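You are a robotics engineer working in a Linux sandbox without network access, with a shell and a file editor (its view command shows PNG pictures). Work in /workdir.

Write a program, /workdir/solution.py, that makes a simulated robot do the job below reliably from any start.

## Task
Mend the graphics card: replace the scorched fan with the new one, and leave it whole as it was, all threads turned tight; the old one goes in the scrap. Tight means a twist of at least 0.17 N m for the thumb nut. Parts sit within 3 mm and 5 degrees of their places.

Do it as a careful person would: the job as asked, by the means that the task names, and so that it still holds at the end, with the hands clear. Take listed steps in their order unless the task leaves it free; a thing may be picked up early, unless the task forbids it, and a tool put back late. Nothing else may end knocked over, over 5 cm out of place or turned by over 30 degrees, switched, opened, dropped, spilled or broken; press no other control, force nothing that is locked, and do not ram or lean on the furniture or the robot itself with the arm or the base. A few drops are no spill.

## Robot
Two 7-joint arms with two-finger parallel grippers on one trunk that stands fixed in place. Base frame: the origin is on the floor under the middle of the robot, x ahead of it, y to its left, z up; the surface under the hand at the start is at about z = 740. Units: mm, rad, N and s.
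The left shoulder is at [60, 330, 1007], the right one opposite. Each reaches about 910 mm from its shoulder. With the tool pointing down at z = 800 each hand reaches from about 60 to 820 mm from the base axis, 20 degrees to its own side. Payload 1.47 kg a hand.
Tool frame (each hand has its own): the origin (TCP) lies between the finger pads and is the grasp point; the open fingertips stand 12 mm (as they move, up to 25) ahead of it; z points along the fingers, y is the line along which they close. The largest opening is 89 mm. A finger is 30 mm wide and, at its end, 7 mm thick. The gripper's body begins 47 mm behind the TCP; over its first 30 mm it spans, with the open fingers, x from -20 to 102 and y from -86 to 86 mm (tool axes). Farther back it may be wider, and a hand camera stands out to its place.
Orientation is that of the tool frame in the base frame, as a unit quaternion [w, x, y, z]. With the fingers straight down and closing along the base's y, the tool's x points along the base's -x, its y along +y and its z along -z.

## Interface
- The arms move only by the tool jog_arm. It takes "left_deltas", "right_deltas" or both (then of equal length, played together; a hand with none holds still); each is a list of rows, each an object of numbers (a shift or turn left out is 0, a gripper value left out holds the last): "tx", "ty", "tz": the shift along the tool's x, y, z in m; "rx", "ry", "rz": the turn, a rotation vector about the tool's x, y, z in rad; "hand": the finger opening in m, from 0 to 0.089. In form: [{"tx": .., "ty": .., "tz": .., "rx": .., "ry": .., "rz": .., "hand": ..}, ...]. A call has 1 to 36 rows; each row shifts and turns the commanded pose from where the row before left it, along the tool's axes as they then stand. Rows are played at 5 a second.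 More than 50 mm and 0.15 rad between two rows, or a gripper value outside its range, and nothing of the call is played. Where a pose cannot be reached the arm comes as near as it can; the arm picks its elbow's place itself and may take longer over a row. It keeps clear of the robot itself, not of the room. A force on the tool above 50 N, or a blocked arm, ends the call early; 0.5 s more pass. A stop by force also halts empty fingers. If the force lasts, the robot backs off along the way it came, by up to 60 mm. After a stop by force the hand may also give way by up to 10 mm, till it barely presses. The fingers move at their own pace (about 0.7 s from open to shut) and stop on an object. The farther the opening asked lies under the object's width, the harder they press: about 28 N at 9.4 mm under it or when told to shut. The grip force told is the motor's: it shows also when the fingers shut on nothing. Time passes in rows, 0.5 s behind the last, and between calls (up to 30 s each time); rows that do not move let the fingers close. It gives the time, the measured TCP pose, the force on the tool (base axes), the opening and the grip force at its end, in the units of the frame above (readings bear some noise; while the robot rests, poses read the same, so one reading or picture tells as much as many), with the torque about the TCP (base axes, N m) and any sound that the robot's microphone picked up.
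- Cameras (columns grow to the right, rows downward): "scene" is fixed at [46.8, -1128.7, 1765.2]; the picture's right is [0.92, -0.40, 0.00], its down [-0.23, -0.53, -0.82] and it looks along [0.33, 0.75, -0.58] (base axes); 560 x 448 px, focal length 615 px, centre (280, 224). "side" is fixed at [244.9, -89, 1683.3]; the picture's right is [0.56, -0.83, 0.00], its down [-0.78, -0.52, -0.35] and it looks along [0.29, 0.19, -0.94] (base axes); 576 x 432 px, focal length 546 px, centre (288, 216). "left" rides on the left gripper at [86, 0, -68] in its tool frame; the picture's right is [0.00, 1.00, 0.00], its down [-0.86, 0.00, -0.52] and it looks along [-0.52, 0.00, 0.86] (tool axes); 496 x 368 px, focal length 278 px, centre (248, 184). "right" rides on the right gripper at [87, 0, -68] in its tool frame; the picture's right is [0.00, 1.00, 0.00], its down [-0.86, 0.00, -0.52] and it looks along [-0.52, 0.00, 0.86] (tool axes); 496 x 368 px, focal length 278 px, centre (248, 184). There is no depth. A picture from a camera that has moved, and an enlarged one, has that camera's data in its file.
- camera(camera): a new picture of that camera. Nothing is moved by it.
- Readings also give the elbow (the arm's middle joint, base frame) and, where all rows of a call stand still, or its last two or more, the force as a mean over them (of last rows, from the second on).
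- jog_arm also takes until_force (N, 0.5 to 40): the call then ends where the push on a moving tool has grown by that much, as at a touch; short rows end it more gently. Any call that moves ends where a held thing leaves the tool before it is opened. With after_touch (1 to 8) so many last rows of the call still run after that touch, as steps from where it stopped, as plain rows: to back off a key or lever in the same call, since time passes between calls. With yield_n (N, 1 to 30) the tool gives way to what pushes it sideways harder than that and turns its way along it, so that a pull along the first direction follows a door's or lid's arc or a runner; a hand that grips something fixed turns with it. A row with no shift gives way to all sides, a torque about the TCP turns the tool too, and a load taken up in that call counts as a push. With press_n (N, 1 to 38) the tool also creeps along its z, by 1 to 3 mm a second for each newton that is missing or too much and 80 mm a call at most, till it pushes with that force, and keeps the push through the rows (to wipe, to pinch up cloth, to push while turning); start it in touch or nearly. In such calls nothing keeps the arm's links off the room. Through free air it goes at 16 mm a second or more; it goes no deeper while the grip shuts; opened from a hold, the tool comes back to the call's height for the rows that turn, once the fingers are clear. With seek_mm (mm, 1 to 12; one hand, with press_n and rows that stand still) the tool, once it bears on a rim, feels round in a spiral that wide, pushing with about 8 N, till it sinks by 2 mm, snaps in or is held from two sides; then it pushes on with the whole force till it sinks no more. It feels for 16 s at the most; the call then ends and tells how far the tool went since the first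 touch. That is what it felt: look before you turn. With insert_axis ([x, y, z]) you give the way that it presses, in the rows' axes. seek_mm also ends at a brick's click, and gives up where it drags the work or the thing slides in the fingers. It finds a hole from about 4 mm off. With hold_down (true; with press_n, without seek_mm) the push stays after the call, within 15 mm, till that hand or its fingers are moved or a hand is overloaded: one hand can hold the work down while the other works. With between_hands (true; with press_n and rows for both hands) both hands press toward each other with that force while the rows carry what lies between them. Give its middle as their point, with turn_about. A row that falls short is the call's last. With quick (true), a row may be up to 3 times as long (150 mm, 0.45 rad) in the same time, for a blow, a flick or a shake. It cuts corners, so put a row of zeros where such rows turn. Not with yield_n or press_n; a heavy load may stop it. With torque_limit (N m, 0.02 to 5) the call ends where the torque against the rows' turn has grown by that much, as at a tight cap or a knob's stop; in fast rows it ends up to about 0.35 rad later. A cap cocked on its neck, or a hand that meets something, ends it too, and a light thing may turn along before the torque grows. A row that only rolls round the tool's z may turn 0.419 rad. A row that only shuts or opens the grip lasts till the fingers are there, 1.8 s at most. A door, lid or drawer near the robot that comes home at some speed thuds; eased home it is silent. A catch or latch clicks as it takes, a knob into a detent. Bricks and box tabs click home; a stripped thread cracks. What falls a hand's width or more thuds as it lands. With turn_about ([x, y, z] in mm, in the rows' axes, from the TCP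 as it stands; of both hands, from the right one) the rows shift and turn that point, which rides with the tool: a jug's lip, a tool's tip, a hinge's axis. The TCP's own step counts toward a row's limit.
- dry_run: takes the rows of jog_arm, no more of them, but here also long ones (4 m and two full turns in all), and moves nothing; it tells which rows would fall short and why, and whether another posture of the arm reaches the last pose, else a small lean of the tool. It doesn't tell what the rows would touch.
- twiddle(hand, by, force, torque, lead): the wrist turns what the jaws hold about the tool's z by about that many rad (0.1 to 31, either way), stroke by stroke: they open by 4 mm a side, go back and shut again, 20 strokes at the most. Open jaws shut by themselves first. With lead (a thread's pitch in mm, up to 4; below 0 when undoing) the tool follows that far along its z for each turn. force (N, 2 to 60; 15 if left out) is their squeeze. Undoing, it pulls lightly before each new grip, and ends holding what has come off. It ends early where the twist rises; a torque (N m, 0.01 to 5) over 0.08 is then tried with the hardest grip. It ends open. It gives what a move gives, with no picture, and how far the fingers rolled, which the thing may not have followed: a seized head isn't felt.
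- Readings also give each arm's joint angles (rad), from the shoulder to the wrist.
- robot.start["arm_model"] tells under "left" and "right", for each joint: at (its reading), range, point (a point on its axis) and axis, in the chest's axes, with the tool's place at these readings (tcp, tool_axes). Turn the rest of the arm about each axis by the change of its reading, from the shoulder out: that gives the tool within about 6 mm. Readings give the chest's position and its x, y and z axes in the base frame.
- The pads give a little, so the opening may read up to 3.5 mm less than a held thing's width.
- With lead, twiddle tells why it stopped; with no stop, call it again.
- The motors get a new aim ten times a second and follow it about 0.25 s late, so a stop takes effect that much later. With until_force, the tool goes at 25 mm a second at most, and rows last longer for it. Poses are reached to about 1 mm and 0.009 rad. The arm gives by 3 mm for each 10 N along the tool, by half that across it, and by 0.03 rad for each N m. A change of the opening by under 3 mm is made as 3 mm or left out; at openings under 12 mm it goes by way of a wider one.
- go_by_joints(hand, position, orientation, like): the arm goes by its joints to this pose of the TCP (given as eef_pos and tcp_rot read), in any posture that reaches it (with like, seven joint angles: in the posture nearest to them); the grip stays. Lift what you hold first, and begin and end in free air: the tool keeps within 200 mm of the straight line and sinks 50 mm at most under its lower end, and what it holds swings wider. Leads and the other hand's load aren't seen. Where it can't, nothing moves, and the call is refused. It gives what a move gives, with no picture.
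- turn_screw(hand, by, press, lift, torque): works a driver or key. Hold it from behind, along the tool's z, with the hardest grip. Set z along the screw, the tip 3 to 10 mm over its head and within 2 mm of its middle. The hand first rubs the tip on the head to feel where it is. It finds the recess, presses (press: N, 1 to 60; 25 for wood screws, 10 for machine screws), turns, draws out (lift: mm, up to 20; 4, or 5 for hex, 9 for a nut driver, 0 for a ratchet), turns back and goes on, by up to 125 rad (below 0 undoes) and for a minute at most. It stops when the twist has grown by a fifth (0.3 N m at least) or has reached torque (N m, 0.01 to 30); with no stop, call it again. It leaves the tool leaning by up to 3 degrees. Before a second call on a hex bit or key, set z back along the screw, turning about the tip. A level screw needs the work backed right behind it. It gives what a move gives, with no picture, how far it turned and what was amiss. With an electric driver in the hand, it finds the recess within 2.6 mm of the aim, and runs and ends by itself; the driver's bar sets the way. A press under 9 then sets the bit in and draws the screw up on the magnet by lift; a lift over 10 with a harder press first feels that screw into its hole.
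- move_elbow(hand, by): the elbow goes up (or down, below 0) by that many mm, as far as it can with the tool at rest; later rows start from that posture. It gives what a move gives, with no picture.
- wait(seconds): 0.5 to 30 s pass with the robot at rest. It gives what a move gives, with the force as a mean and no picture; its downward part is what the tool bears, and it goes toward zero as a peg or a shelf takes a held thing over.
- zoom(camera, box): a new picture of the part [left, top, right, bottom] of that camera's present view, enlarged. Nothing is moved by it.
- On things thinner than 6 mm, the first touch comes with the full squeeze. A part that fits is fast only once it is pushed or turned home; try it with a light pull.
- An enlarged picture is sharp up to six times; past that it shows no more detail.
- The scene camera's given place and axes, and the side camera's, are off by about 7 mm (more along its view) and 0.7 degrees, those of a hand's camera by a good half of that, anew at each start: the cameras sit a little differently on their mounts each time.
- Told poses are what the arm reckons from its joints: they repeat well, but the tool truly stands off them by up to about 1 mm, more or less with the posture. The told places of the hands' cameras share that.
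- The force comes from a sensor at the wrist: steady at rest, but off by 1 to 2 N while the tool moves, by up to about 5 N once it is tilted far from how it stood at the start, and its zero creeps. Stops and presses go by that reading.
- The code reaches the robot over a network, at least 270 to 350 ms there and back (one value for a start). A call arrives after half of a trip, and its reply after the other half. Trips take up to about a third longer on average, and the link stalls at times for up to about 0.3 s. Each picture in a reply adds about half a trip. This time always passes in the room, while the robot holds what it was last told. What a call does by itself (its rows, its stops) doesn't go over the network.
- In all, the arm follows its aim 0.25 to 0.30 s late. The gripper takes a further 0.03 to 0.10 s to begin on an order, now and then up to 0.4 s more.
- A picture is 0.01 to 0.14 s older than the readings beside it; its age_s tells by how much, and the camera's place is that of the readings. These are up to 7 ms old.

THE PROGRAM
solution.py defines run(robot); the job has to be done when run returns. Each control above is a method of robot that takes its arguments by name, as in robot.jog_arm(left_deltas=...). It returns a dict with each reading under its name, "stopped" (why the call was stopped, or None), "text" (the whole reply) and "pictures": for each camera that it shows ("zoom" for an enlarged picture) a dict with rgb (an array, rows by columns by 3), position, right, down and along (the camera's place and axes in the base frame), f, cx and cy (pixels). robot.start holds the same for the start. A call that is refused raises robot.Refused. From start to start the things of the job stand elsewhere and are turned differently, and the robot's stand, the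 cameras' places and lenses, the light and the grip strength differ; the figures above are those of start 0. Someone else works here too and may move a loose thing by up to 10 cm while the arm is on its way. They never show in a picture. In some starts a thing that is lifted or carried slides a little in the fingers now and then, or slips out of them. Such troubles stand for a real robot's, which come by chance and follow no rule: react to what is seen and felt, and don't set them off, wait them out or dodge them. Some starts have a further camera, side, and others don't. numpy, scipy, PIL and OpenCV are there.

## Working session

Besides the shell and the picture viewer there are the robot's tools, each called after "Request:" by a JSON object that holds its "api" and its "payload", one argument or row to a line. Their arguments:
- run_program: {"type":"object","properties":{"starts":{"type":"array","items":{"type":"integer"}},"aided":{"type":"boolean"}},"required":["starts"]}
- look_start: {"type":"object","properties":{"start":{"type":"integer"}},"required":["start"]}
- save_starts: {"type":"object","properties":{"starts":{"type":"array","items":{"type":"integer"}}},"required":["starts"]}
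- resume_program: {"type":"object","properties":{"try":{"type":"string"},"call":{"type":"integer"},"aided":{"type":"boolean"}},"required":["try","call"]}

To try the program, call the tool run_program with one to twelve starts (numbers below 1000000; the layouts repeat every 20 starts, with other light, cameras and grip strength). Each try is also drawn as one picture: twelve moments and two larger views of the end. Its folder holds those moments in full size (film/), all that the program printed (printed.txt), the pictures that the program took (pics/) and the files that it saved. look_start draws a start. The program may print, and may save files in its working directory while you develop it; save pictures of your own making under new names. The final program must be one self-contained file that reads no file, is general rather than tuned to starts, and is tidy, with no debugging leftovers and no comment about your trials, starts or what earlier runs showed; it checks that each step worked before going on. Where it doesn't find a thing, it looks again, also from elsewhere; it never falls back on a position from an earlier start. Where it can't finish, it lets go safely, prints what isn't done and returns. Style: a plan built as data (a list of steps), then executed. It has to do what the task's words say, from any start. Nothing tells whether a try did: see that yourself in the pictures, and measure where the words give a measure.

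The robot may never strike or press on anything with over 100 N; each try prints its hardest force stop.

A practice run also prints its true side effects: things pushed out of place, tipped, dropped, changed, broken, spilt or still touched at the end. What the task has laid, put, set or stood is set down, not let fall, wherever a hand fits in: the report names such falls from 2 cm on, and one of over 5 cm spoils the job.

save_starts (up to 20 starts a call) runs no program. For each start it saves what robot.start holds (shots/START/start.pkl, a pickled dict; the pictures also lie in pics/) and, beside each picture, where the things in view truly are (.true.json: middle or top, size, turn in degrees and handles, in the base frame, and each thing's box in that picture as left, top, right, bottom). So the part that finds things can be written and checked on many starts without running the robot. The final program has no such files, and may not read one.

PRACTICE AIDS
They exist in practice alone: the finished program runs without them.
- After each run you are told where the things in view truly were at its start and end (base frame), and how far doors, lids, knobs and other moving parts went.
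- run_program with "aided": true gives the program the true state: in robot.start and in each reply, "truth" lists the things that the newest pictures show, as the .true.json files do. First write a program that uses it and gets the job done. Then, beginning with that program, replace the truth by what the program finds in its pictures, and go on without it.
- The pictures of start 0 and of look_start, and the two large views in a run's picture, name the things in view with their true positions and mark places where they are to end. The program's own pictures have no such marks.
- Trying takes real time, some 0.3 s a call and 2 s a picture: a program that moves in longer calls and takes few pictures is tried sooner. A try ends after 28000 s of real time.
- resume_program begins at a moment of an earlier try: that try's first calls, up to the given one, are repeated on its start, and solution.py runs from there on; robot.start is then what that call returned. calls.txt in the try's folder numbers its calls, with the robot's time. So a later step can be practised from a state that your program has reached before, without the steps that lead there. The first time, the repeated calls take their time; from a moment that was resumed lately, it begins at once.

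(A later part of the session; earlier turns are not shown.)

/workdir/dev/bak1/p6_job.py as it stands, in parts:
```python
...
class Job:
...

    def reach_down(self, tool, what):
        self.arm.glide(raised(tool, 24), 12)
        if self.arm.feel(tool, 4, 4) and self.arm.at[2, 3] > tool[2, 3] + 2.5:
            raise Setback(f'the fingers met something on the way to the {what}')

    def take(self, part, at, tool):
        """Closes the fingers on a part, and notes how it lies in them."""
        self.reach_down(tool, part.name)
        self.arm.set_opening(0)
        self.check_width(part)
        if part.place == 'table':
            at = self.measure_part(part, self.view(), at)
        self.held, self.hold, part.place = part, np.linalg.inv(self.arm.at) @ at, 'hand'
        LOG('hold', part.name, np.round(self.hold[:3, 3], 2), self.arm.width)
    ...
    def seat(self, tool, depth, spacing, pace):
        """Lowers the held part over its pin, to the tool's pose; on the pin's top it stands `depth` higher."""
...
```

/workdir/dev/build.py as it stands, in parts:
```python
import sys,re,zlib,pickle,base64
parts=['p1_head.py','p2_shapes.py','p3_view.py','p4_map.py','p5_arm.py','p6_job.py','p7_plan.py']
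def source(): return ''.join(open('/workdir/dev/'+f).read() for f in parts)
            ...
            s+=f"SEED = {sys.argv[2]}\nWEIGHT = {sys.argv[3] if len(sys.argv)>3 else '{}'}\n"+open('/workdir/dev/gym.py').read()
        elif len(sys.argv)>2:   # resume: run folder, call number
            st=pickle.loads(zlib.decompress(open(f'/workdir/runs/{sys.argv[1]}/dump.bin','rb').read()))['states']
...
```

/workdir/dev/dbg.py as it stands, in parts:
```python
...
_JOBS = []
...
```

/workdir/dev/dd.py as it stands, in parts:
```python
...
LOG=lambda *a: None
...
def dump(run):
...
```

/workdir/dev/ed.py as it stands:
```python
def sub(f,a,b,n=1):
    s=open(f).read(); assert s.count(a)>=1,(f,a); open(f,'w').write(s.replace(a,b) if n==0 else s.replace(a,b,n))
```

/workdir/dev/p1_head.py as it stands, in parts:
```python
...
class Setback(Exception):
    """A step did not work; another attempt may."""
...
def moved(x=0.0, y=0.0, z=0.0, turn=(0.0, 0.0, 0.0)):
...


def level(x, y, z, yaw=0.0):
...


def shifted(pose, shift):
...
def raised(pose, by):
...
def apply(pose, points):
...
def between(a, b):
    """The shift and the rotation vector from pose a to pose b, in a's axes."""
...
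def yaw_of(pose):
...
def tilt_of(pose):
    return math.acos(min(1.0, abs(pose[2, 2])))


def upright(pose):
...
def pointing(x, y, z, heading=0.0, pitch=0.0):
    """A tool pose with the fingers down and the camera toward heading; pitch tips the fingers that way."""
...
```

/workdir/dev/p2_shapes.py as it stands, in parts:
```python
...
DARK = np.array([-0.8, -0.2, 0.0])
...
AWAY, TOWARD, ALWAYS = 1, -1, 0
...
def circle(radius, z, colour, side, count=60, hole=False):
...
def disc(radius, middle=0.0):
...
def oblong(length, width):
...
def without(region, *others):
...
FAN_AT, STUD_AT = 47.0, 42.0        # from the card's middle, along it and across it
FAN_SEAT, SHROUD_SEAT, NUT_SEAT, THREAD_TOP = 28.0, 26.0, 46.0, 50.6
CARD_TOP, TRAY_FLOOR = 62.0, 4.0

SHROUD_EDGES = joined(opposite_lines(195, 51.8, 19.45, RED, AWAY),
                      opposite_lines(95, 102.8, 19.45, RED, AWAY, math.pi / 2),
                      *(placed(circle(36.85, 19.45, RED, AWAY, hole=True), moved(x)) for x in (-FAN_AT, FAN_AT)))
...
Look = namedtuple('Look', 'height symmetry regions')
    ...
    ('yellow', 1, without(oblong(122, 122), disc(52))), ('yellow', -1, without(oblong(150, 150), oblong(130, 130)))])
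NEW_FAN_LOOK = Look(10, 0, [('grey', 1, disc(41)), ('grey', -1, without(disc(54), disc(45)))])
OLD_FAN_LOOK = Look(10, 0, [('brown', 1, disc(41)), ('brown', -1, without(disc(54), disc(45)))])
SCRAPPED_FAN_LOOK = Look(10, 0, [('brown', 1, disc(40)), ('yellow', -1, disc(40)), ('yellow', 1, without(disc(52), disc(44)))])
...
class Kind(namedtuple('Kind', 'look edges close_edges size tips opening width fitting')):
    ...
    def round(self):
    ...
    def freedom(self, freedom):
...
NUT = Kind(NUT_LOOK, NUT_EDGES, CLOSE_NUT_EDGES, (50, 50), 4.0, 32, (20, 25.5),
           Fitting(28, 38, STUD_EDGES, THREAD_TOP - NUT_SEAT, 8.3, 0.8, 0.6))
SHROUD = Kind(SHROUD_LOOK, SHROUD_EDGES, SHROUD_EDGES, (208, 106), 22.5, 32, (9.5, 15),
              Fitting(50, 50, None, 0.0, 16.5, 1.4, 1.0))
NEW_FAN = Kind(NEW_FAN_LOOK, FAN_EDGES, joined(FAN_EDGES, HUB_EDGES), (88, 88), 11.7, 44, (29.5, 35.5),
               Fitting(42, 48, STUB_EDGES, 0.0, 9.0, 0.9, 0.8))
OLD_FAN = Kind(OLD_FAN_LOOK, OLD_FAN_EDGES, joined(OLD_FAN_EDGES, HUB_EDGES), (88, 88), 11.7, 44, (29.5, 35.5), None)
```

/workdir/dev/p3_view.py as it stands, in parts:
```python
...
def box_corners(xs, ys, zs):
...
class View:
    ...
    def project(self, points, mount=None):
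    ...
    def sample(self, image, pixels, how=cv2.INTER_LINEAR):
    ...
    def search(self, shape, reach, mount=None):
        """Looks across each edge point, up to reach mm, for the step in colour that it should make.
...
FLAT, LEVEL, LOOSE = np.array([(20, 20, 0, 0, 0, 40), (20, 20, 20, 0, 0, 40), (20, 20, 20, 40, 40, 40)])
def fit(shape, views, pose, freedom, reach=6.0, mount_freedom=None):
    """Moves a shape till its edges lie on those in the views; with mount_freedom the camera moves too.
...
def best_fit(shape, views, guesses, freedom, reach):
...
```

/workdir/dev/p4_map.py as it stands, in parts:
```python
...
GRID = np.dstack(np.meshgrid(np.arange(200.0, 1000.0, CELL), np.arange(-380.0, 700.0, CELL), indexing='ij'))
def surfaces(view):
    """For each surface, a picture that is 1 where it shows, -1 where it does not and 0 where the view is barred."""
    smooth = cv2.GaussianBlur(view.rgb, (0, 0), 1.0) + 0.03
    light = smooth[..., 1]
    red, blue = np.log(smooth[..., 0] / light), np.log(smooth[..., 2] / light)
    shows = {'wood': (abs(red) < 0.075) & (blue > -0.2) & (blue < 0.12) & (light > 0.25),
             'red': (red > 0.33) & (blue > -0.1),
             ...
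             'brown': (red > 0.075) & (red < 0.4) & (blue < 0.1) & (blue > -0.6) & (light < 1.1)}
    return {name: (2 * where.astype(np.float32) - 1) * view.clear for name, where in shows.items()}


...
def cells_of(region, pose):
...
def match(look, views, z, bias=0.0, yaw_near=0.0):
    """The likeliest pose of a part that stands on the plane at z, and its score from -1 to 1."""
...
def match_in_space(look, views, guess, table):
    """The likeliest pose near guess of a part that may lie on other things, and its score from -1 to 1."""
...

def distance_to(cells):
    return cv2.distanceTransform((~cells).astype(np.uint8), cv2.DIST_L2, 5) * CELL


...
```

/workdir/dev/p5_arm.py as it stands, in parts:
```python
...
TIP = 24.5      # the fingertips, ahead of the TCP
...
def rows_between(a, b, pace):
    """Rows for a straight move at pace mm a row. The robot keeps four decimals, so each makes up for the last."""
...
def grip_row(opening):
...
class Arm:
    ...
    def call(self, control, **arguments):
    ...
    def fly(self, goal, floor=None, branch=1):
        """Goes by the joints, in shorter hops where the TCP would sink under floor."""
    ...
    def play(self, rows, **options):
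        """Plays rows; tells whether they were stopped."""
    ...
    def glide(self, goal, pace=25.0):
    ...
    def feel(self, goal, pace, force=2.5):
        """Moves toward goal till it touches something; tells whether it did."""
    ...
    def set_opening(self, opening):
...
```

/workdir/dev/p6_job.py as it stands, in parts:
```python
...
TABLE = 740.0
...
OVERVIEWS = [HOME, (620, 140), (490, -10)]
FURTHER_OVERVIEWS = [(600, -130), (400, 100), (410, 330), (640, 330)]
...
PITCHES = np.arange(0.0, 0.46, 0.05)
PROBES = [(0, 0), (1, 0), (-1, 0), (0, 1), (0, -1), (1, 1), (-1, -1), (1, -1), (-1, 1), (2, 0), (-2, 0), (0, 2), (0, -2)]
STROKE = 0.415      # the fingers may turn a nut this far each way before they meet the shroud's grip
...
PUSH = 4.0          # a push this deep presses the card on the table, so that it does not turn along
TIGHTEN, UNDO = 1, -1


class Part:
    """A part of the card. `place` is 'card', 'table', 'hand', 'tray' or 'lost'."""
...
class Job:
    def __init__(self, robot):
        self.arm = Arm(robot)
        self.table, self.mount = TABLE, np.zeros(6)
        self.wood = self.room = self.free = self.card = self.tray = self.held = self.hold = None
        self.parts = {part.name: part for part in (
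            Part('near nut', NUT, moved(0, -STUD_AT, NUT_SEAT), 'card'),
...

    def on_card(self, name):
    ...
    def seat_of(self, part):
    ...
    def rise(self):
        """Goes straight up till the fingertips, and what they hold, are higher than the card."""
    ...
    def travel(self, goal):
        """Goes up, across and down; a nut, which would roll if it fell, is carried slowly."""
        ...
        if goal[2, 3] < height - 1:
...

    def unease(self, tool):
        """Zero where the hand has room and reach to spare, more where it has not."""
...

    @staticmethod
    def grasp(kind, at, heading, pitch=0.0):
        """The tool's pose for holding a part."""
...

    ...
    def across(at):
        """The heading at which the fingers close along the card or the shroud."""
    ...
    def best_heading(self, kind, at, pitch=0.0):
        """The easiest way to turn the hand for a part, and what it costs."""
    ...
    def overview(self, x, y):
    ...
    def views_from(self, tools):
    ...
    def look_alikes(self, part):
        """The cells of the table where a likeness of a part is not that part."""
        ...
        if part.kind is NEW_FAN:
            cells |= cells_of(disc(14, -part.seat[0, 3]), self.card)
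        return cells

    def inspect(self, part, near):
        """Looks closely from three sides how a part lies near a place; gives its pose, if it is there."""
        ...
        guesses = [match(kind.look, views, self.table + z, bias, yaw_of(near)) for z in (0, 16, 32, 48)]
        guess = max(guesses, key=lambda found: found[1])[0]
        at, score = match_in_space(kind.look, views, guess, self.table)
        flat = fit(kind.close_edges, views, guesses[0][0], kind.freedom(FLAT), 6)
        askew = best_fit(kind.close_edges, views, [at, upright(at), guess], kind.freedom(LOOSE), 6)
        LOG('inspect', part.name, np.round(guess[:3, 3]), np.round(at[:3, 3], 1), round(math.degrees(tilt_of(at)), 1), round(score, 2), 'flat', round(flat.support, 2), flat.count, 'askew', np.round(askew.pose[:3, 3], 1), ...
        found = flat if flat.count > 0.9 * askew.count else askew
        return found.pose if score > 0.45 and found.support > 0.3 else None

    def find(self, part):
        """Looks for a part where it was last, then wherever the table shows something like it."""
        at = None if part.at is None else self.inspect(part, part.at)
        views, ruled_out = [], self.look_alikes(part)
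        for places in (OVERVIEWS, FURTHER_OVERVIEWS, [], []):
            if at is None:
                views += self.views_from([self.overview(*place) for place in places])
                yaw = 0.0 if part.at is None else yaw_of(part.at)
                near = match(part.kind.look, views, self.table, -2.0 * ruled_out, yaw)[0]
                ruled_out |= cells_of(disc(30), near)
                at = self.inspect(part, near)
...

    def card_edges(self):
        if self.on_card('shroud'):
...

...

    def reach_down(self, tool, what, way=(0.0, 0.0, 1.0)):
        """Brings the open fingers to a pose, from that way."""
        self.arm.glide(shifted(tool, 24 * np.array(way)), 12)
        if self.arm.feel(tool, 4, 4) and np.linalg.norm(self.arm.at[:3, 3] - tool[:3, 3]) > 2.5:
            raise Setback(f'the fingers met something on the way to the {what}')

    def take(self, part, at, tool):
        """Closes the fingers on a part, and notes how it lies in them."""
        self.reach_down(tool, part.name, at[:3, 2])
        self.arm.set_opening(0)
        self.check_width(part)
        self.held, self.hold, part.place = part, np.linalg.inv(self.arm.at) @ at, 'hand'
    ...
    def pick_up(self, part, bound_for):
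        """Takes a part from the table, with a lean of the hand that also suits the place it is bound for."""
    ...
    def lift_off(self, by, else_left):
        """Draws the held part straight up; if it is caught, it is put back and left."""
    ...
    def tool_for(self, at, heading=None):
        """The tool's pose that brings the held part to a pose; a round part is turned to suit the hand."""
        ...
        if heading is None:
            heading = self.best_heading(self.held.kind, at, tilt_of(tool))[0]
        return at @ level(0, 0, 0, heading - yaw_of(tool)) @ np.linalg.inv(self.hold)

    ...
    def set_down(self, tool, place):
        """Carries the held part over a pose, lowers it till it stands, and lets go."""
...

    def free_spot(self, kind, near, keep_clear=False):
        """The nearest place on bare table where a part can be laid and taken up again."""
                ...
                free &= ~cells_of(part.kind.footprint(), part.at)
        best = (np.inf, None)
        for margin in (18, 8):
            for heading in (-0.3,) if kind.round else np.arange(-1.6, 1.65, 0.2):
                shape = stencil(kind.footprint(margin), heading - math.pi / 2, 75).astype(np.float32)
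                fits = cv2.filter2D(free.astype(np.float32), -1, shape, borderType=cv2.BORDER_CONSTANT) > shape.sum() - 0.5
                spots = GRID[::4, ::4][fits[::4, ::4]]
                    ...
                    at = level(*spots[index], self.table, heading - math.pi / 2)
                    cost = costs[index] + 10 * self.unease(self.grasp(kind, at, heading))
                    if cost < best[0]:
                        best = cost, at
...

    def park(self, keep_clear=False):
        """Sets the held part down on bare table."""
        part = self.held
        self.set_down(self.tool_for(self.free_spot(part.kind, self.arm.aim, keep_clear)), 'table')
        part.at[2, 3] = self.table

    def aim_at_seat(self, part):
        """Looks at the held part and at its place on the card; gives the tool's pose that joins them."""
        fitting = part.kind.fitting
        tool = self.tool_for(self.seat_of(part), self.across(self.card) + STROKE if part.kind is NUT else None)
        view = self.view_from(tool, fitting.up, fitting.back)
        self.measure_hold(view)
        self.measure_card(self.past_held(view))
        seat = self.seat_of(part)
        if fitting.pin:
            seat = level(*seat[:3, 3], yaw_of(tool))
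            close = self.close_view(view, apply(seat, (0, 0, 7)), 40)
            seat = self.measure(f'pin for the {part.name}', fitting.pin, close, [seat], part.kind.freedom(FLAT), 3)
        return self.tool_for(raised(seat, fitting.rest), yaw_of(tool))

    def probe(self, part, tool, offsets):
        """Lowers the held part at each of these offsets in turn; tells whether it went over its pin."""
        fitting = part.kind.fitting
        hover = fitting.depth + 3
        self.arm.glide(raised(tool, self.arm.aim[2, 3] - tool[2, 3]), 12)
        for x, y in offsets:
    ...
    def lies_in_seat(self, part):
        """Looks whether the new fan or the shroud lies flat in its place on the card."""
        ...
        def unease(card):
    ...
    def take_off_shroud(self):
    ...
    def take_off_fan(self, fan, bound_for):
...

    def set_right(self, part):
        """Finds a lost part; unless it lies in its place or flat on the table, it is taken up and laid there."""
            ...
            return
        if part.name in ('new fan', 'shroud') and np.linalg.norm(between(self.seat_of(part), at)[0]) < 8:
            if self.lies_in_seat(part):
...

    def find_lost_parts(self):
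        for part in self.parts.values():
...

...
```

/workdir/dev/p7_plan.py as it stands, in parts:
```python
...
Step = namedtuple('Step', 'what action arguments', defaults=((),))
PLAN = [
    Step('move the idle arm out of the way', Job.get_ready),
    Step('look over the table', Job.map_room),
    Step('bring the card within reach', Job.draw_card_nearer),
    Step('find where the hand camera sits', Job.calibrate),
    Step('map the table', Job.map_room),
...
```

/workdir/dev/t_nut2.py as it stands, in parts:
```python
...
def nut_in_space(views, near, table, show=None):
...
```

View /workdir/t.png

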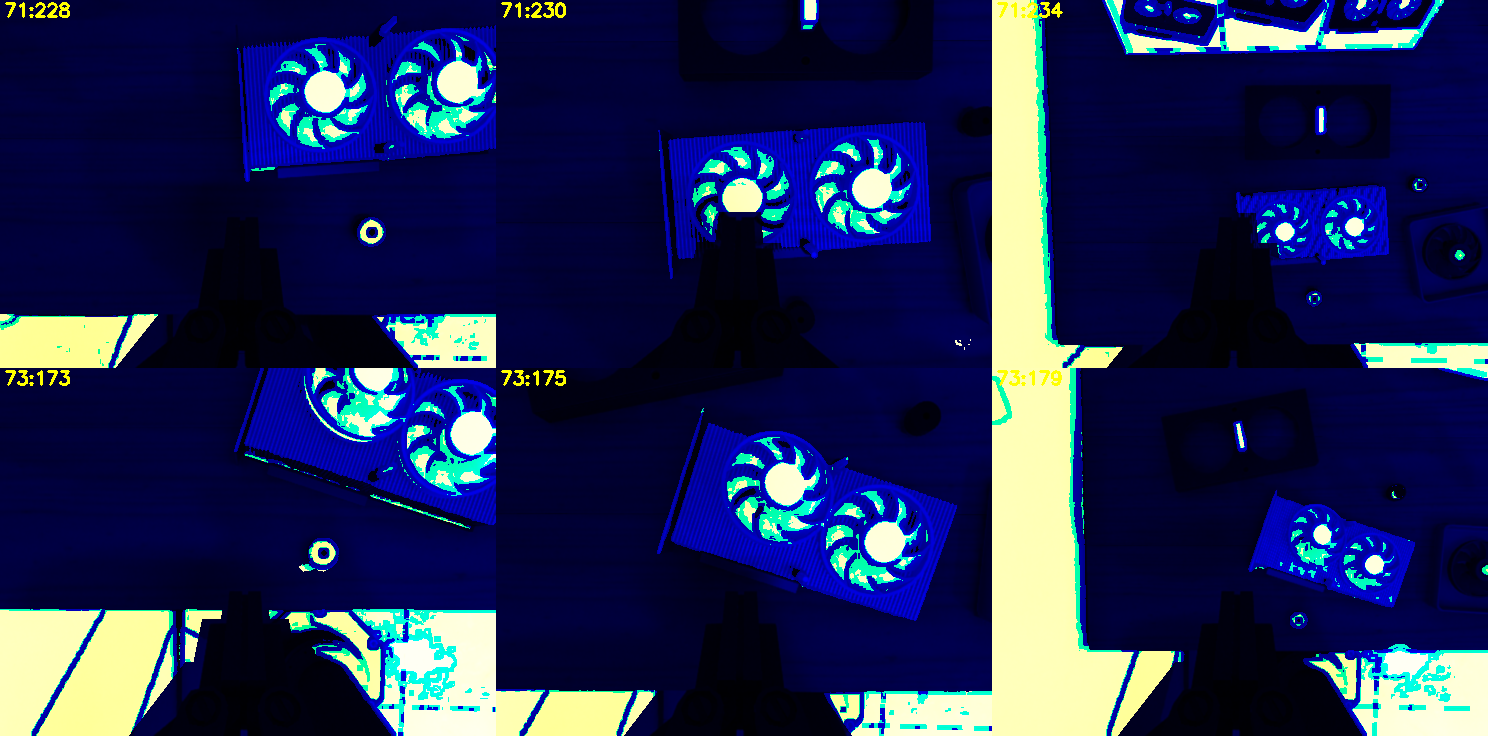

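```bash
cd /workdir/dev && python3 - <<'E'
from ed import sub
f='p1_head.py'
sub(f,"    return math.acos(min(1.0, abs(pose[2, 2])))\n","    return math.acos(np.clip(pose[2, 2], -1.0, 1.0))\n")
f='p2_shapes.py'
sub(f,"CARD_TOP, TRAY_FLOOR = 62.0, 4.0\n","""CARD_TOP, TRAY_FLOOR = 62.0, 4.0
NUT_MIDDLE = (0.0, 0.0, 10.85)
NUT_RESTS = (0.0, 0.82, math.pi / 2, math.pi)       # the tilts at which a nut can lie on a flat surface
""")
sub(f,"""NEW_FAN_LOOK = Look(10, 0, [('grey', 1, disc(41)), ('grey', -1, without(disc(54), disc(45)))])
""","""NEW_FAN_LOOK = Look(20, 0, [
    ('smooth grey', 1, disc(12)), ('smooth grey', -1, without(disc(19), disc(15))),
    ('grey', 1, disc(38)), ('smooth grey', -1, without(disc(56), disc(47)))])
""")
f='p4_map.py'
sub(f,"""    return {name: (2 * where""","""    sharp, window = cv2.GaussianBlur(view.rgb[..., 1], (0, 0), 0.6) + 0.03, np.ones((5, 5), np.uint8)
    shows['smooth grey'] = shows['grey'] & (cv2.dilate(sharp, window) < 1.16 * cv2.erode(sharp, window))
    return {name: (2 * where""")
sub(f,'''def distance_to(cells):''','''def nut_in_space(views, guess, table, floor):
    """The pose of a nut near guess, from its outline and its bore, and how strongly these show."""
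    def ring(radius, *heights):
        return np.vstack([circle(radius, z, DARK, ALWAYS, 16).points for z in heights])

    head, boss, bores = ring(12, 5.7, 16), ring(6.7, 0, 5.7), (ring(2.9, 0), ring(2.9, 16))
    patch = np.dstack(np.meshgrid(np.arange(128) / 2, np.arange(128) / 2))
    corners = [view.project(apply(guess, NUT_MIDDLE)) - 32 for view in views]
    darks = []
    for view, corner in zip(views, corners):
        shade = np.log(0.05 + np.maximum(0, view.sample(view.rgb[..., 0], patch + corner, cv2.INTER_CUBIC)))
        fine, coarse, broad = (cv2.GaussianBlur(shade, (0, 0), blur) for blur in (1.5, 3, 16))
        darks.append((coarse - fine + 0.1 * (broad - fine)) * view.sample(view.clear, patch + corner))

    def lying(x, y, z, heading, tilt):
        pose = level(x, y, 0, heading) @ moved(turn=(0, tilt, 0)) @ moved(z=-NUT_MIDDLE[2])
        return raised(pose, z - apply(pose, np.vstack([head, boss]))[:, 2].min())

    def mismatch(values):
        pose, total = lying(*values), 0.0
        for view, corner, dark in zip(views, corners, darks):
            bore = bores[int(pose[:3, 2] @ (view.told[:3, 3] - pose[:3, 3]) > 0)]
            weights = np.zeros(dark.shape, np.uint8)
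            for solid, weight in ((head, 1), (boss, 1), (bore, 3)):
                pixels = np.int32(32 * (view.project(apply(pose, solid)) - corner))
                cv2.fillConvexPoly(weights, cv2.convexHull(pixels), weight, shift=4)
            total -= (dark * weights).sum()
        return total / len(views)

    def best(heights, tilts):
        bounds = [(value - 12, value + 12) for value in guess[:2, 3]] + [heights, (-4, 4), tilts]
        found = differential_evolution(mismatch, bounds, maxiter=60, tol=0.003, seed=0, polish=False)
        LOG('   nut', round(-found.fun), np.round(found.x[:3], 1), np.round(np.degrees(found.x[3:])))
        return lying(*found.x), -found.fun

    resting = max((best((floor, floor), (tilt, tilt)) for tilt in NUT_RESTS), key=lambda found: found[1])
    propped = best((table, table + CARD_TOP), (0, math.pi))
    return propped if propped[1] > 1.12 * resting[1] else resting


def distance_to(cells):''')
f='p6_job.py'
sub(f,"""PROBES = [""","""STEEPEST = 0.96     # the most the hand can lean over the table
PROBES = [""")
sub(f,"""TIGHTEN, UNDO = 1, -1
""","""TIGHTEN, UNDO = 1, -1
HAND_BODY = np.vstack([box_corners((-25, 40, 105), (-88, -44, 0, 44, 88), (-42,)),
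                       box_corners((-60,), (-40, 0, 40), (-110, -150, -190))])
""")
sub(f,"""        self.table, self.mount = TABLE, np.zeros(6)
""","""        self.table, self.mount = TABLE, np.zeros(6)
        self.chance = np.random.default_rng(0)
""")
sub(f,'''    @staticmethod
    def grasp(kind''','''    def crowding(self, tool, kind):
        """How deep the hand, opened for a part, would be in the table or in the card."""
        sides = (kind.opening / 2, kind.opening / 2 + 10)
        fingers = box_corners((-16, 0, 16), (*sides, *np.negative(sides)), (TIP,))
        points = apply(np.linalg.inv(self.card) @ tool, np.vstack([fingers, HAND_BODY]))
        points[:, :2] = abs(points[:, :2])
        solids = ((np.inf, np.inf, 0), (110, 56, NUT_SEAT if self.on_card('shroud') else 38), (12, 56, CARD_TOP))
        return sum(max(0.0, (solid - points).min(1).max()) for solid in solids)

    @staticmethod
    def grasp(kind''')
sub(f,'''        guess = max(guesses, key=lambda found: found[1])[0]
        at, score = match_in_space(kind.look, views, guess, self.table)
        flat = fit(kind.close_edges, views, guesses[0][0], kind.freedom(FLAT), 6)
        askew = best_fit(kind.close_edges, views, [at, upright(at), guess], kind.freedom(LOOSE), 6)
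''','''        guess = max(guesses, key=lambda found: found[1])[0]
        if kind is NUT:
            at, strength = nut_in_space(views, guess, self.table, self.floor_under(guess))
            LOG('inspect', part.name, np.round(guess[:3, 3]), np.round(apply(at, NUT_MIDDLE), 1), round(math.degrees(tilt_of(at)), 1), round(strength), round(max(g[1] for g in guesses), 2))
            return at if strength > 170 else None
        at, score = match_in_space(kind.look, views, guess, self.table)
        flat = fit(kind.close_edges, views, guesses[0][0], kind.freedom(FLAT), 6)
        top = level(*apply(at, (0, 0, kind.look.height)), yaw_of(at))
        leaning = [top @ moved(turn=(tilt * math.cos(way), tilt * math.sin(way), 0)) @ moved(z=-kind.look.height)
                   for tilt in ((0.25, 0.6) if kind.round else ()) for way in np.arange(0, 6.2, 0.785)]
        askew = best_fit(kind.close_edges, views, [at, upright(at), guess] + leaning, kind.freedom(LOOSE), 6)
''')
sub(f,'''    def inspect(self, part, near):''','''    def floor_under(self, at):
        """The height of the shroud, the tray's floor or the table, whichever a nut seen there lies on."""
        if at[2, 3] > self.table + 24:
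            return self.table + NUT_SEAT
        return self.table + TRAY_FLOOR * (abs(between(self.tray, at)[0][:2]).max() < 60)

    def inspect(self, part, near):''')
sub(f,'''        views, ruled_out = [], self.look_alikes(part)
''','''        views, ruled_out = [], self.look_alikes(part)
        last = level(*np.mean(OVERVIEWS, axis=0), 0.0) if part.at is None else part.at
        far = np.maximum(0.0, np.linalg.norm(GRID - last[:2, 3], axis=2) - 200) / 600
''')
sub(f,'''                yaw = 0.0 if part.at is None else yaw_of(part.at)
                near = match(part.kind.look, views, self.table, -2.0 * ruled_out, yaw)[0]
''','''                near = max((match(part.kind.look, views, self.table + z, -2.0 * ruled_out - far, yaw_of(last))
                            for z in (0, 40)), key=lambda found: found[1])[0]
''')
sub(f,'''    def reach_down(self, tool, what, way=(0.0, 0.0, 1.0)):
        """Brings the open fingers to a pose, from that way."""
        self.arm.glide(shifted(tool, 24 * np.array(way)), 12)
        if self.arm.feel(tool, 4, 4) and np.linalg.norm(self.arm.at[:3, 3] - tool[:3, 3]) > 2.5:
            raise Setback(f'the fingers met something on the way to the {what}')

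    def take(self, part, at, tool):
        """Closes the fingers on a part, and notes how it lies in them."""
        self.reach_down(tool, part.name, at[:3, 2])
        self.arm.set_opening(0)
''','''    def reach_down(self, tool, what):
        self.arm.glide(raised(tool, 24), 12)
        if self.arm.feel(tool, 4, 4) and self.arm.at[2, 3] > tool[2, 3] + 2.5:
            raise Setback(f'the fingers met something on the way to the {what}')

    def take(self, part, at, tool):
        self.reach_down(tool, part.name)
        self.close_on(part, at)

    def close_on(self, part, at):
        """Closes the fingers on a part, and notes how it lies in them."""
        self.arm.set_opening(0)
''')
sub(f,"heading = self.best_heading(self.held.kind, at, tilt_of(tool))[0]","heading = self.best_heading(self.held.kind, at, math.pi - tilt_of(tool))[0]")
sub(f,'''    def free_spot(self, kind, near, keep_clear=False):''','''    def free_spot(self, kind, near, keep_clear=False, pitch=0.0):''')
sub(f,'''        best = (np.inf, None)
        for margin in (18, 8):
            for heading in (-0.3,) if kind.round else np.arange(-1.6, 1.65, 0.2):
''','''        best = (np.inf, None)
        headings = (0.0, 0.4, 0.8) if pitch else (-0.3,) if kind.round else np.arange(-1.6, 1.65, 0.2)
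        for margin in (18, 8):
            for heading in headings:
''')
sub(f,'''                    cost = costs[index] + 10 * self.unease(self.grasp(kind, at, heading))
''','''                    tool = self.grasp(kind, at, heading, pitch)
                    cost = costs[index] + 10 * self.unease(tool) + (30 * self.crowding(tool, kind) if pitch else 0)
''')
sub(f,'''        part = self.held
        self.set_down(self.tool_for(self.free_spot(part.kind, self.arm.aim, keep_clear)), 'table')
        part.at[2, 3] = self.table
''','''        part = self.held
        if part.kind is NUT and tilt_of(self.arm.aim @ self.hold) > 0.3:
            self.turn_over()
            return
        self.set_down(self.tool_for(self.free_spot(part.kind, self.arm.aim, keep_clear)), 'table')
        part.at[2, 3] = self.table

    @staticmethod
    def righting(hold):
        """The least tilt to which the hand's lean can bring a nut so held, and that lean."""
        return min((tilt_of(pointing(0, 0, 0, 0, pitch) @ hold), pitch) for pitch in np.linspace(0.01, STEEPEST, 12))

    def turn_over(self):
        """Sets a tilted nut down with the hand leaning, so that it comes upright or nearer to that."""
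        pitch = self.righting(self.hold)[1]
        spot = self.free_spot(NUT, self.arm.aim, pitch=pitch)
        tool = pointing(0, 0, 0, self.across(spot), pitch)
        tool = shifted(tool, apply(spot, NUT_MIDDLE) - apply(tool @ self.hold, NUT_MIDDLE))
        LOG('turn over', np.round(np.degrees(self.righting(self.hold))), np.round(spot[:2, 3]), round(self.across(spot), 1))
        height = self.rise()
        self.arm.fly(raised(tool, height + 10 - tool[2, 3]), floor=height - 3)
        self.set_down(tool, 'lost')
''')
s=open(f).read()
a=s.index('    def set_right(self, part):'); b=s.index('    def find_lost_parts(self):')
s=s[:a]+'''    def ways_to_take(self, part):
        """Tool poses for taking a part that lies askew, each with what speaks against it."""
        kind, at = part.kind, part.at
        if kind is not NUT:
            for heading in np.arange(0, math.tau, 0.3) if kind.round else self.across(at) + np.array([0, math.pi]):
                for pitch in (0.0, 0.2, 0.4):
                    tool = self.grasp(kind, at, heading, pitch)
                    yield 30 * (math.pi - tilt_of(tool)) + 15 * pitch, tool
            return
        middle, floor = apply(at, NUT_MIDDLE), self.floor_under(at)
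        for heading in math.atan2(at[1, 2], at[0, 2]) + np.arange(24) * math.tau / 24:
            for pitch, aside in ((0.0, 2), (-0.26, 2), (0.0, 9), (0.0, -9)):
                tool = pointing(*middle, heading, pitch) @ moved(aside, 0, 5 - TIP)
                tool = raised(tool, max(0.0, floor + 1 - apply(tool, (15, 0, TIP))[2]))
                yield 40 * self.righting(np.linalg.inv(tool) @ at)[0] + abs(aside - 2) - 20 * pitch, tool

    def take_up(self, part):
        """Takes a part that lies askew, or on something, and lays it on the table. No two tries are quite alike."""
        def cost(way):
            drawback, tool = way
            return (drawback + self.unease(tool) + 10 * self.crowding(tool, part.kind)
                    + abs(yaw_of(tool)) + self.chance.uniform(0, 8))

        tool = min(self.ways_to_take(part), key=cost)[1]
        LOG('take up', np.round(tool[:3, 3]), np.round(np.degrees([yaw_of(tool), math.pi - tilt_of(tool)])), round(self.unease(tool)), round(self.crowding(tool, part.kind), 1))
        self.arm.set_opening(part.kind.opening + 6)
        self.travel(tool @ moved(z=-45))
        if self.arm.feel(tool, 3, 3):
            self.arm.glide(self.arm.aim @ moved(z=-1))
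        self.close_on(part, part.at)
        self.lift_off(30, 'lost')
        self.park()

    def set_right(self, part):
        """Finds a lost part, and lays it on the table till it is seen to lie flat there, or in its place."""
        for _ in range(6):
            part.place = 'lost'
            at = part.at = self.find(part)
            if tilt_of(at) < 0.05 and abs(at[2, 3] - self.table) < 2:
                part.place = 'table'
                return
            if part.kind is OLD_FAN and tilt_of(at) < 0.08 and abs(between(self.tray, at)[0]).max() < 20:
                part.place = 'tray'
                return
            near_seat = part.kind in (NEW_FAN, SHROUD) and np.linalg.norm(between(self.seat_of(part), at)[0]) < 8
            if near_seat and self.lies_in_seat(part):
                return
            part.place = 'lost'
            self.take_up(part)
        raise Setback(f'the {part.name} does not come to lie flat')

'''+s[b:]
s=s.replace("part.kind in (NEW_FAN, SHROUD)","part.name in ('new fan', 'shroud')")
open(f,'w').write(s)
E
cat > t_look.py <<'E'
from dd import *
import glob,re
for r in sorted(glob.glob('/workdir/runs/040*')+glob.glob('/workdir/runs/036*')):
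    run=r.split('/')[-1]; V,F,S=dump(run)
    m=re.search(r'\[(\d+) \d+s\] inspect new fan \[(.*?)\]',open(r+'/log.txt').read()); n=int(m.group(1)); p=np.array(m.group(2).split(),float)
    ns=[k for k in sorted(V) if k<=n]
    st=pickle.loads(S[min(k for k in S if S[k][0]==6)][1]); card=st['card']
    room=st['room']; bias=-2.0*(room['off_table']|cells_of(oblong(200,100),card))
    a,s=match(NEW_FAN_LOOK,[V[k] for k in ns[-6:-3]],740,bias)
    a2,s2=match(NEW_FAN_LOOK,[V[k] for k in ns[-6:-3]],740,-2.0*(room['off_table']|cells_of(disc(30),a)))
    a3,s3=match(NEW_FAN_LOOK,[V[k] for k in ns[-6:-3]],780,-2.0*(room['off_table']|cells_of(disc(30),a)))
    b,t=match(NEW_FAN_LOOK,[V[k] for k in ns[-3:]],740,bias)
    print(run,a[:2,3]-p[:2],round(s,2),'2nd',round(s2,2),round(s3,2),between(card,a3)[0].round(),b[:2,3]-p[:2],round(t,2))
E
python3 t_look.py
```

```text
036_start56 [0. 0.] 0.95 2nd 0.65 0.71 [46.  3. 40.] [2. 0.] 0.94
036_start60 [0. 0.] 0.94 2nd 0.67 0.75 [46.  2. 40.] [0. 0.] 0.94
036_start61 [ 0. -2.] 0.94 2nd 0.63 0.75 [46. -1. 40.] [0. 0.] 0.96
036_start62 [0. 0.] 0.91 2nd 0.63 0.76 [44. -2. 40.] [0. 0.] 0.93
036_start63 [0. 0.] 0.94 2nd 0.64 0.76 [45. -2. 41.] [2. 0.] 0.95
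036_start64 [ 0. -2.] 0.93 2nd 0.65 0.76 [47.  1. 40.] [0. 0.] 0.94
036_start65 [2. 0.] 0.95 2nd 0.66 0.76 [48. -0. 40.] [0. 0.] 0.95
036_start66 [0. 2.] 0.96 2nd 0.64 0.71 [48.  3. 40.] [0. 2.] 0.94
036_start67 [0. 2.] 0.95 2nd 0.63 0.77 [46.  0. 40.] [0. 2.] 0.95
036_start68 [0. 0.] 0.96 2nd 0.61 0.78 [44. -3. 40.] [ 0. -2.] 0.95
036_start69 [0. 0.] 0.96 2nd 0.67 0.75 [46.  1. 40.] [0. 0.] 0.95
036_start70 [0. 0.] 0.95 2nd 0.62 0.78 [49. -3. 40.] [ 0. -2.] 0.95
040_start100 [ 0. -2.] 0.95 2nd 0.66 0.74 [44.  2. 40.] [0. 0.] 0.94
040_start101 [0. 0.] 0.94 2nd 0.65 0.74 [48. -1. 40.] [0. 0.] 0.95
040_start102 [0. 0.] 0.93 2nd 0.64 0.76 [44. -2. 40.] [0. 0.] 0.95
040_start103 [2. 2.] 0.94 2nd 0.63 0.77 [45. -4. 40.] [0. 0.] 0.95
040_start92 [2. 2.] 0.9 2nd 0.61 0.75 [46. -1. 41.] [0. 0.] 0.95
040_start93 [0. 0.] 0.94 2nd 0.65 0.76 [47. -2. 40.] [0. 0.] 0.93
040_start94 [0. 0.] 0.92 2nd 0.65 0.76 [44. -2. 40.] [0. 0.] 0.92
040_start95 [0. 0.] 0.95 2nd 0.61 0.75 [46. -4. 40.] [0. 0.] 0.97
040_start96 [0. 0.] 0.95 2nd 0.67 0.72 [46. -1. 40.] [0. 0.] 0.95
040_start97 [0. 2.] 0.93 2nd 0.67 0.75 [48. -3. 40.] [-2.  0.] 0.95
040_start98 [0. 2.] 0.95 2nd 0.62 0.75 [43.  0. 40.] [-2.  0.] 0.93
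040_start99 [0. 0.] 0.95 2nd 0.65 0.75 [45.  0. 40.] [0. 0.] 0.94
```

```bash
cd /workdir/dev && python3 - <<'E'
from ed import sub
f='p6_job.py'
sub(f,"""            return at if strength > 170 else None
        at, score""","""            return at if strength > 170 else None
        at, score""")
sub(f,'''        """Looks for a part where it was last, then wherever the table shows something like it."""
        at = None if part.at is None else self.inspect(part, part.at)
        views, ruled_out = [], self.look_alikes(part)
''','''        """Looks for a part where it was last, then wherever the table shows something like it."""
        views, ruled_out = [], self.look_alikes(part)
''')
s=open(f).read()
a=s.index("        for places in (OVERVIEWS, FURTHER_OVERVIEWS, [], []):"); b=s.index("    def card_edges(self):")
s=s[:a]+'''        for places in ([] if part.at is None else [None]) + [OVERVIEWS, FURTHER_OVERVIEWS, [], []]:
            near = last
            if places is not None:
                views += self.views_from([self.overview(*place) for place in places])
                near = max((match(part.kind.look, views, self.table + z, -2.0 * ruled_out - far, yaw_of(last))
                            for z in (0, 40)), key=lambda found: found[1])[0]
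                ruled_out |= cells_of(disc(30), near)
            at = self.inspect(part, near)
            if at is not None and not (cells_of(disc(2), at) & self.look_alikes(part)).any():
                return at
        raise Setback(f'the {part.name} is nowhere to be seen')

'''+s[b:]
s=s.replace("cells |= cells_of(disc(14, -part.seat[0, 3]), self.card)","cells |= cells_of(disc(18, -part.seat[0, 3]), self.card)")
open(f,'w').write(s)
E
cat > gym2.py <<'E'


# ---------------------------------------------------------------- drop practice
_G = {'rng': None}
def _truth(arm, part, here):
    r = arm.call('camera', camera='scene'); r2 = arm.call('camera', camera='left')
    name = {'old fan': 'scorched fan', 'new fan': 'fan', 'shroud': 'fan shroud'}.get(part.name, 'thumb nut')
    ts = [t for t in r.get('truth', []) + r2.get('truth', []) if t['name'] == name]
    job = _JOBS[-1]
    other = {'near nut': job.card @ moved(0, STUD_AT, 54), 'far nut': job.card @ moved(0, -STUD_AT, 54), 'new fan': job.card @ moved(-part.seat[0, 3], 0, 38)}.get(part.name)
    if other is not None: ts = [t for t in ts if np.linalg.norm(t['centre'] - other[:3, 3]) > 9]
    t = min(ts, key=lambda t: np.linalg.norm(t['centre'][:2] - here[:2])) if ts else {}
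    return t.get('centre'), t.get('tilt'), t and np.round(between(job.card, moved(*t['centre']))[0])
def _drop_once(job, name, done):
    part, arm = job.parts[name], job.arm
    if _G['rng'] is None:
        _G['rng'] = np.random.default_rng(int(np.asarray(arm.robot.start['pictures']['left']['rgb'], np.int64).sum()) + SEED)
    rng = _G['rng']
    if done:
        LOG('RECOVERED', part.place, np.round(part.at[:3, 3]), *_truth(arm, part, part.at[:3, 3])); done.clear()
        return
    if part.place == 'card':
        if part.kind is SHROUD: job.take_off_shroud()
        else: job.take_off_fan(part, job.card); job.park()
    job.pick_up(part, job.seat_of(part))
    job.rise()
    fitting = NEW_FAN.fitting if name == 'old fan' else part.kind.fitting
    tool = job.tool_for(job.seat_of(part), job.across(job.card) + STROKE if part.kind is NUT else None)
    heading = yaw_of(tool)
    way = [arm.aim, shifted(tool, (-fitting.back * math.cos(heading), -fitting.back * math.sin(heading), fitting.up)), raised(tool, fitting.up), raised(tool, fitting.depth + 8)]
    leg = rng.choice(3, p=(0.65, 0.2, 0.15))
    for k in range(leg): arm.glide(way[k + 1], 25)
    rows = rows_between(arm.aim, way[leg + 1], 14 if part.kind is NUT else 25)
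    k = int(len(rows) * rng.random() ** 0.6)
    rows = [dict(r) for r in rows[:k + 3]]
    rows[k]['hand'] = (arm.width + 8) / 1000
    arm.play(rows + [{}]); arm.play([grip_row(0), {}])
    here = (arm.at @ job.hold)[:3, 3]
    LOG('DROP', name, 'from', np.round(between(job.card, moved(*here))[0]), 'to', *_truth(arm, part, here))
    done.append(1)
    raise Setback('dropped')
_upto = {'near nut': 7, 'far nut': 8, 'shroud': 9, 'new fan': 10}[PART]
PLAN[:] = PLAN[:_upto] + [Step('drop', _drop_once, (PART, [])) for _ in range(COUNT)]
if PART == 'shroud': PLAN[9:9] = []
E
python3 - <<'E'
from ed import sub
sub('build.py',"        elif len(sys.argv)>2:","""        elif sys.argv[1:2]==['gym2']:
            s+=f"SEED = {sys.argv[2]}\\nPART = {sys.argv[3]!r}\\nCOUNT = {sys.argv[4]}\\n"+open('/workdir/dev/gym2.py').read()
        elif len(sys.argv)>2:""")
E
python3 build.py gym2 1 'near nut' 6
```

```text
built 1636 lines
```

Request:
{"api": "run_program", "payload": {
  "starts": [104,105,106,107],
  "aided": true
}}

```text
start 104: the program ran to its end; ended at 455 s after 217 calls; force stops 0; side effects: none; picture: runs/041_start104/film.png
truly, at the start (base frame, mm): graphics card middle [511.0, 137.0, 769.0], turned -60.0 degrees; fan shroud middle [513.0, 137.0, 784.0], turned -60.0 degrees; fan middle [554.0, 378.0, 750.0], turned 144.0 degrees; fan middle [537.0, 96.0, 778.0], turned -60.0 degrees; thumb nut middle [477.0, 116.0, 794.0], turned -60.0 degrees; thumb nut middle [550.0, 158.0, 794.0], turned -60.0 degrees; scorched fan middle [490.0, 178.0, 778.0], turned -60.0 degrees; scrap top [599.0, -94.0, 744.0], turned 100.0 degrees; key switch middle [520.0, -215.0, 748.0], turned -90.0 degrees; scrap tray middle [599.0, -94.0,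 750.0], turned -80.0 degrees; key switch middle [570.0, -215.0, 748.0], turned -90.0 degrees; key switch middle [520.0, -265.0, 748.0], turned -90.0 degrees; keypad circuit board middle [430.0, -315.0, 763.0], turned -90.0 degrees; key switch middle [570.0, -265.0, 748.0], turned -90.0 degrees; key switch middle [620.0, -215.0, 748.0], turned -90.0 degrees
truly, at the end (base frame, mm): graphics card middle [511.0, 138.0, 769.0], turned -59.0 degrees; fan shroud middle [514.0, 138.0, 784.0], turned -59.0 degrees; fan middle [554.0, 378.0, 750.0], turned 144.0 degrees; fan middle [537.0, 99.0, 778.0], turned -60.0 degrees; thumb nut middle [485.0, 66.0, 750.0], turned 0.0 degrees; thumb nut middle [550.0, 160.0, 794.0], turned -58.0 degrees; scorched fan middle [489.0, 179.0, 778.0], turned -60.0 degrees; scrap top [599.0, -94.0, 744.0], turned 100.0 degrees; keypad circuit board middle [430.0, -315.0, 763.0], turned -90.0 degrees; switch plate middle [430.0, -485.0, 756.0], turned -90.0 degrees; key switch middle [520.0, -265.0, 748.0], turned -90.0 degrees; plate rest middle [430.0, -485.0, 747.0], turned -90.0 degrees; key switch middle [520.0, -215.0, 748.0], turned -90.0 degrees; key switch middle [570.0, -265.0, 748.0], turned -90.0 degrees; macro pad case middle [573.0, -400.0, 750.0], turned -90.0 degrees; key switch middle [570.0, -215.0, 748.0], turned -90.0 degrees
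While trying to drop: dropped.
While trying to drop: dropped.
While trying to drop: the fingers met something on the way to the near nut.
While trying to drop: dropped.
While trying to drop: go_by_joints was refused: it found no way there; nothing moved.
While trying to drop: go_by_joints was refused: it found no way there; nothing moved.
While trying to drop: go_by_joints was refused: it found no way there; nothing moved.
While trying to drop: go_by_joints was refused: it found no way there; nothing moved.
Not done: drop; drop; drop; drop.

start 105: the program ran to its end; ended at 415 s after 175 calls; force stops 0; side effects: none; picture: runs/041_start105/film.png
truly, at the start (base frame, mm): graphics card middle [577.0, 175.0, 769.0], turned -111.0 degrees; fan shroud middle [578.0, 173.0, 784.0], turned -111.0 degrees; fan middle [783.0, 117.0, 750.0], turned 103.0 degrees; fan middle [561.0, 130.0, 778.0], turned -111.0 degrees; thumb nut middle [539.0, 189.0, 794.0], turned -111.0 degrees; thumb nut middle [617.0, 158.0, 794.0], turned -111.0 degrees; scorched fan middle [595.0, 217.0, 778.0], turned -111.0 degrees; scrap top [606.0, -54.0, 744.0], turned 69.0 degrees; scrap tray middle [606.0, -54.0, 750.0], turned -111.0 degrees; key switch middle [620.0, -215.0, 748.0], turned -90.0 degrees; keypad circuit board middle [530.0, -315.0, 763.0], turned -90.0 degrees
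truly, at the end (base frame, mm): graphics card middle [576.0, 176.0, 769.0], turned -109.0 degrees; fan shroud middle [577.0, 174.0, 784.0], turned -109.0 degrees; fan middle [783.0, 117.0, 750.0], turned 103.0 degrees; fan middle [562.0, 131.0, 778.0], turned -110.0 degrees; thumb nut middle [486.0, 238.0, 748.0], turned 82.0 degrees; thumb nut middle [617.0, 160.0, 794.0], turned -109.0 degrees; scorched fan middle [593.0, 219.0, 778.0], turned -110.0 degrees; scrap top [606.0, -54.0, 744.0], turned 69.0 degrees; keypad circuit board middle [530.0, -315.0, 763.0], turned -90.0 degrees; switch plate middle [530.0, -485.0, 756.0], turned -90.0 degrees; plate rest middle [530.0, -485.0, 747.0], turned -90.0 degrees; key switch middle [620.0, -265.0, 748.0], turned -90.0 degrees; key switch middle [620.0, -215.0, 748.0], turned -90.0 degrees; key switch middle [670.0, -265.0, 748.0], turned -90.0 degrees; macro pad case middle [673.0, -400.0, 750.0], turned -90.0 degrees; key switch middle [670.0, -215.0, 748.0], turned -90.0 degrees
While trying to drop: dropped.
While trying to drop: dropped.
While trying to drop: go_by_joints was refused: it found no way there; nothing moved.
While trying to drop: go_by_joints was refused: it found no way there; nothing moved.
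While trying to drop: go_by_joints was refused: it found no way there; nothing moved.
While trying to drop: go_by_joints was refused: it found no way there; nothing moved.
While trying to drop: go_by_joints was refused: it found no way there; nothing moved.
Not done: drop; drop; drop; drop; drop.

start 106: the program ran to its end; ended at 1041 s after 505 calls; force stops 0; side effects: none; picture: runs/041_start106/film.png
truly, at the start (base frame, mm): graphics card middle [418.0, 194.0, 769.0], turned -95.0 degrees; fan shroud middle [420.0, 193.0, 784.0], turned -95.0 degrees; fan middle [570.0, 193.0, 750.0], turned 118.0 degrees; fan middle [416.0, 146.0, 778.0], turned -95.0 degrees; thumb nut middle [378.0, 197.0, 794.0], turned -95.0 degrees; thumb nut middle [462.0, 189.0, 794.0], turned -95.0 degrees; scorched fan middle [425.0, 240.0, 778.0], turned -95.0 degrees; scrap top [490.0, -62.0, 744.0], turned 108.0 degrees; scrap tray middle [490.0, -62.0, 750.0], turned -72.0 degrees; key switch middle [470.0, -215.0, 748.0], turned -90.0 degrees; key switch middle [420.0, -215.0, 748.0], turned -90.0 degrees; key switch middle [520.0, -215.0, 748.0], turned -90.0 degrees; leaflet middle [752.0, 175.0, 873.0], turned -90.0 degrees; gold knob middle [575.0, -240.0, 748.0], turned -90.0 degrees; key switch middle [470.0, -265.0, 748.0], turned -90.0 degrees; key switch middle [420.0, -265.0, 748.0], turned -90.0 degrees
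truly, at the end (base frame, mm): graphics card middle [418.0, 194.0, 769.0], turned -95.0 degrees; fan shroud middle [420.0, 193.0, 784.0], turned -95.0 degrees; fan middle [570.0, 193.0, 750.0], turned 118.0 degrees; fan middle [416.0, 147.0, 778.0], turned -95.0 degrees; thumb nut middle [306.0, -26.0, 750.0], turned -90.0 degrees; thumb nut middle [462.0, 190.0, 794.0], turned -95.0 degrees; scorched fan middle [424.0, 241.0, 778.0], turned -95.0 degrees; scrap top [490.0, -62.0, 744.0], turned 108.0 degrees; keypad circuit board middle [330.0, -315.0, 763.0], turned -90.0 degrees; key switch middle [420.0, -265.0, 748.0], turned -90.0 degrees; macro pad case middle [473.0, -400.0, 750.0], turned -90.0 degrees; key switch middle [470.0, -265.0, 748.0], turned -90.0 degrees; key switch middle [420.0, -215.0, 748.0], turned -90.0 degrees; switch plate middle [330.0, -485.0, 756.0], turned -90.0 degrees; key switch middle [470.0, -215.0, 748.0], turned -90.0 degrees; leaflet middle [752.0, 175.0, 873.0], turned -90.0 degrees
While trying to drop: dropped.
While trying to drop: the near nut is not in the fingers.
While trying to drop: the near nut is not in the fingers.
While trying to drop: the near nut is not in the fingers.
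While trying to drop: dropped.
While trying to drop: the near nut is nowhere to be seen.
While trying to drop: the near nut is nowhere to be seen.
While trying to drop: the near nut is nowhere to be seen.
While trying to drop: the near nut is nowhere to be seen.
While trying to drop: the near nut is nowhere to be seen.
Not done: drop; drop; drop; drop; drop.

start 107: the program ran to its end; ended at 571 s after 289 calls; force stops 0; side effects: none; picture: runs/041_start107/film.png
truly, at the start (base frame, mm): graphics card middle [611.0, 174.0, 769.0], turned -55.0 degrees; fan shroud middle [614.0, 175.0, 784.0], turned -55.0 degrees; fan middle [720.0, 385.0, 750.0], turned 15.0 degrees; fan middle [641.0, 137.0, 778.0], turned -55.0 degrees; thumb nut middle [579.0, 150.0, 794.0], turned -55.0 degrees; thumb nut middle [648.0, 199.0, 794.0], turned -55.0 degrees; scorched fan middle [586.0, 213.0, 778.0], turned -55.0 degrees; scrap top [563.0, -50.0, 744.0], turned 123.0 degrees; scrap tray middle [563.0, -50.0, 750.0], turned -57.0 degrees; key switch middle [570.0, -165.0, 748.0], turned -90.0 degrees; key switch middle [570.0, -215.0, 748.0], turned -90.0 degrees; keypad circuit board middle [480.0, -265.0, 763.0], turned -90.0 degrees; key switch middle [620.0, -165.0, 748.0], turned -90.0 degrees; key switch middle [620.0, -215.0, 748.0], turned -90.0 degrees; key switch middle [670.0, -165.0, 748.0], turned -90.0 degrees; key switch middle [670.0, -215.0, 748.0], turned -90.0 degrees
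truly, at the end (base frame, mm): graphics card middle [615.0, 178.0, 769.0], turned -55.0 degrees; fan shroud middle [617.0, 179.0, 784.0], turned -55.0 degrees; fan middle [720.0, 385.0, 750.0], turned 15.0 degrees; fan middle [644.0, 140.0, 778.0], turned -55.0 degrees; thumb nut middle [535.0, 102.0, 748.0], turned 41.0 degrees; thumb nut middle [651.0, 203.0, 794.0], turned -55.0 degrees; scorched fan middle [590.0, 217.0, 778.0], turned -55.0 degrees; scrap top [563.0, -50.0, 744.0], turned 123.0 degrees; keypad circuit board middle [480.0, -265.0, 763.0], turned -90.0 degrees; switch plate middle [480.0, -435.0, 756.0], turned -90.0 degrees; plate rest middle [480.0, -435.0, 747.0], turned -90.0 degrees; key switch middle [570.0, -215.0, 748.0], turned -90.0 degrees; macro pad case middle [623.0, -350.0, 750.0], turned -90.0 degrees; key switch middle [570.0, -165.0, 748.0], turned -90.0 degrees; key switch middle [620.0, -215.0, 748.0], turned -90.0 degrees; key switch middle [620.0, -165.0, 748.0], turned -90.0 degrees
While trying to drop: dropped.
While trying to drop: the fingers met something on the way to the near nut.
While trying to drop: dropped.
While trying to drop: dropped.
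While trying to drop: the fingers met something on the way to the near nut.
While trying to drop: dropped.
While trying to drop: the fingers met something on the way to the near nut.
While trying to drop: dropped.
While trying to drop: go_by_joints was refused: it found no way there; nothing moved.
While trying to drop: go_by_joints was refused: it found no way there; nothing moved.
While trying to drop: go_by_joints was refused: it found no way there; nothing moved.
While trying to drop: go_by_joints was refused: it found no way there; nothing moved.
Not done: drop; drop.
```

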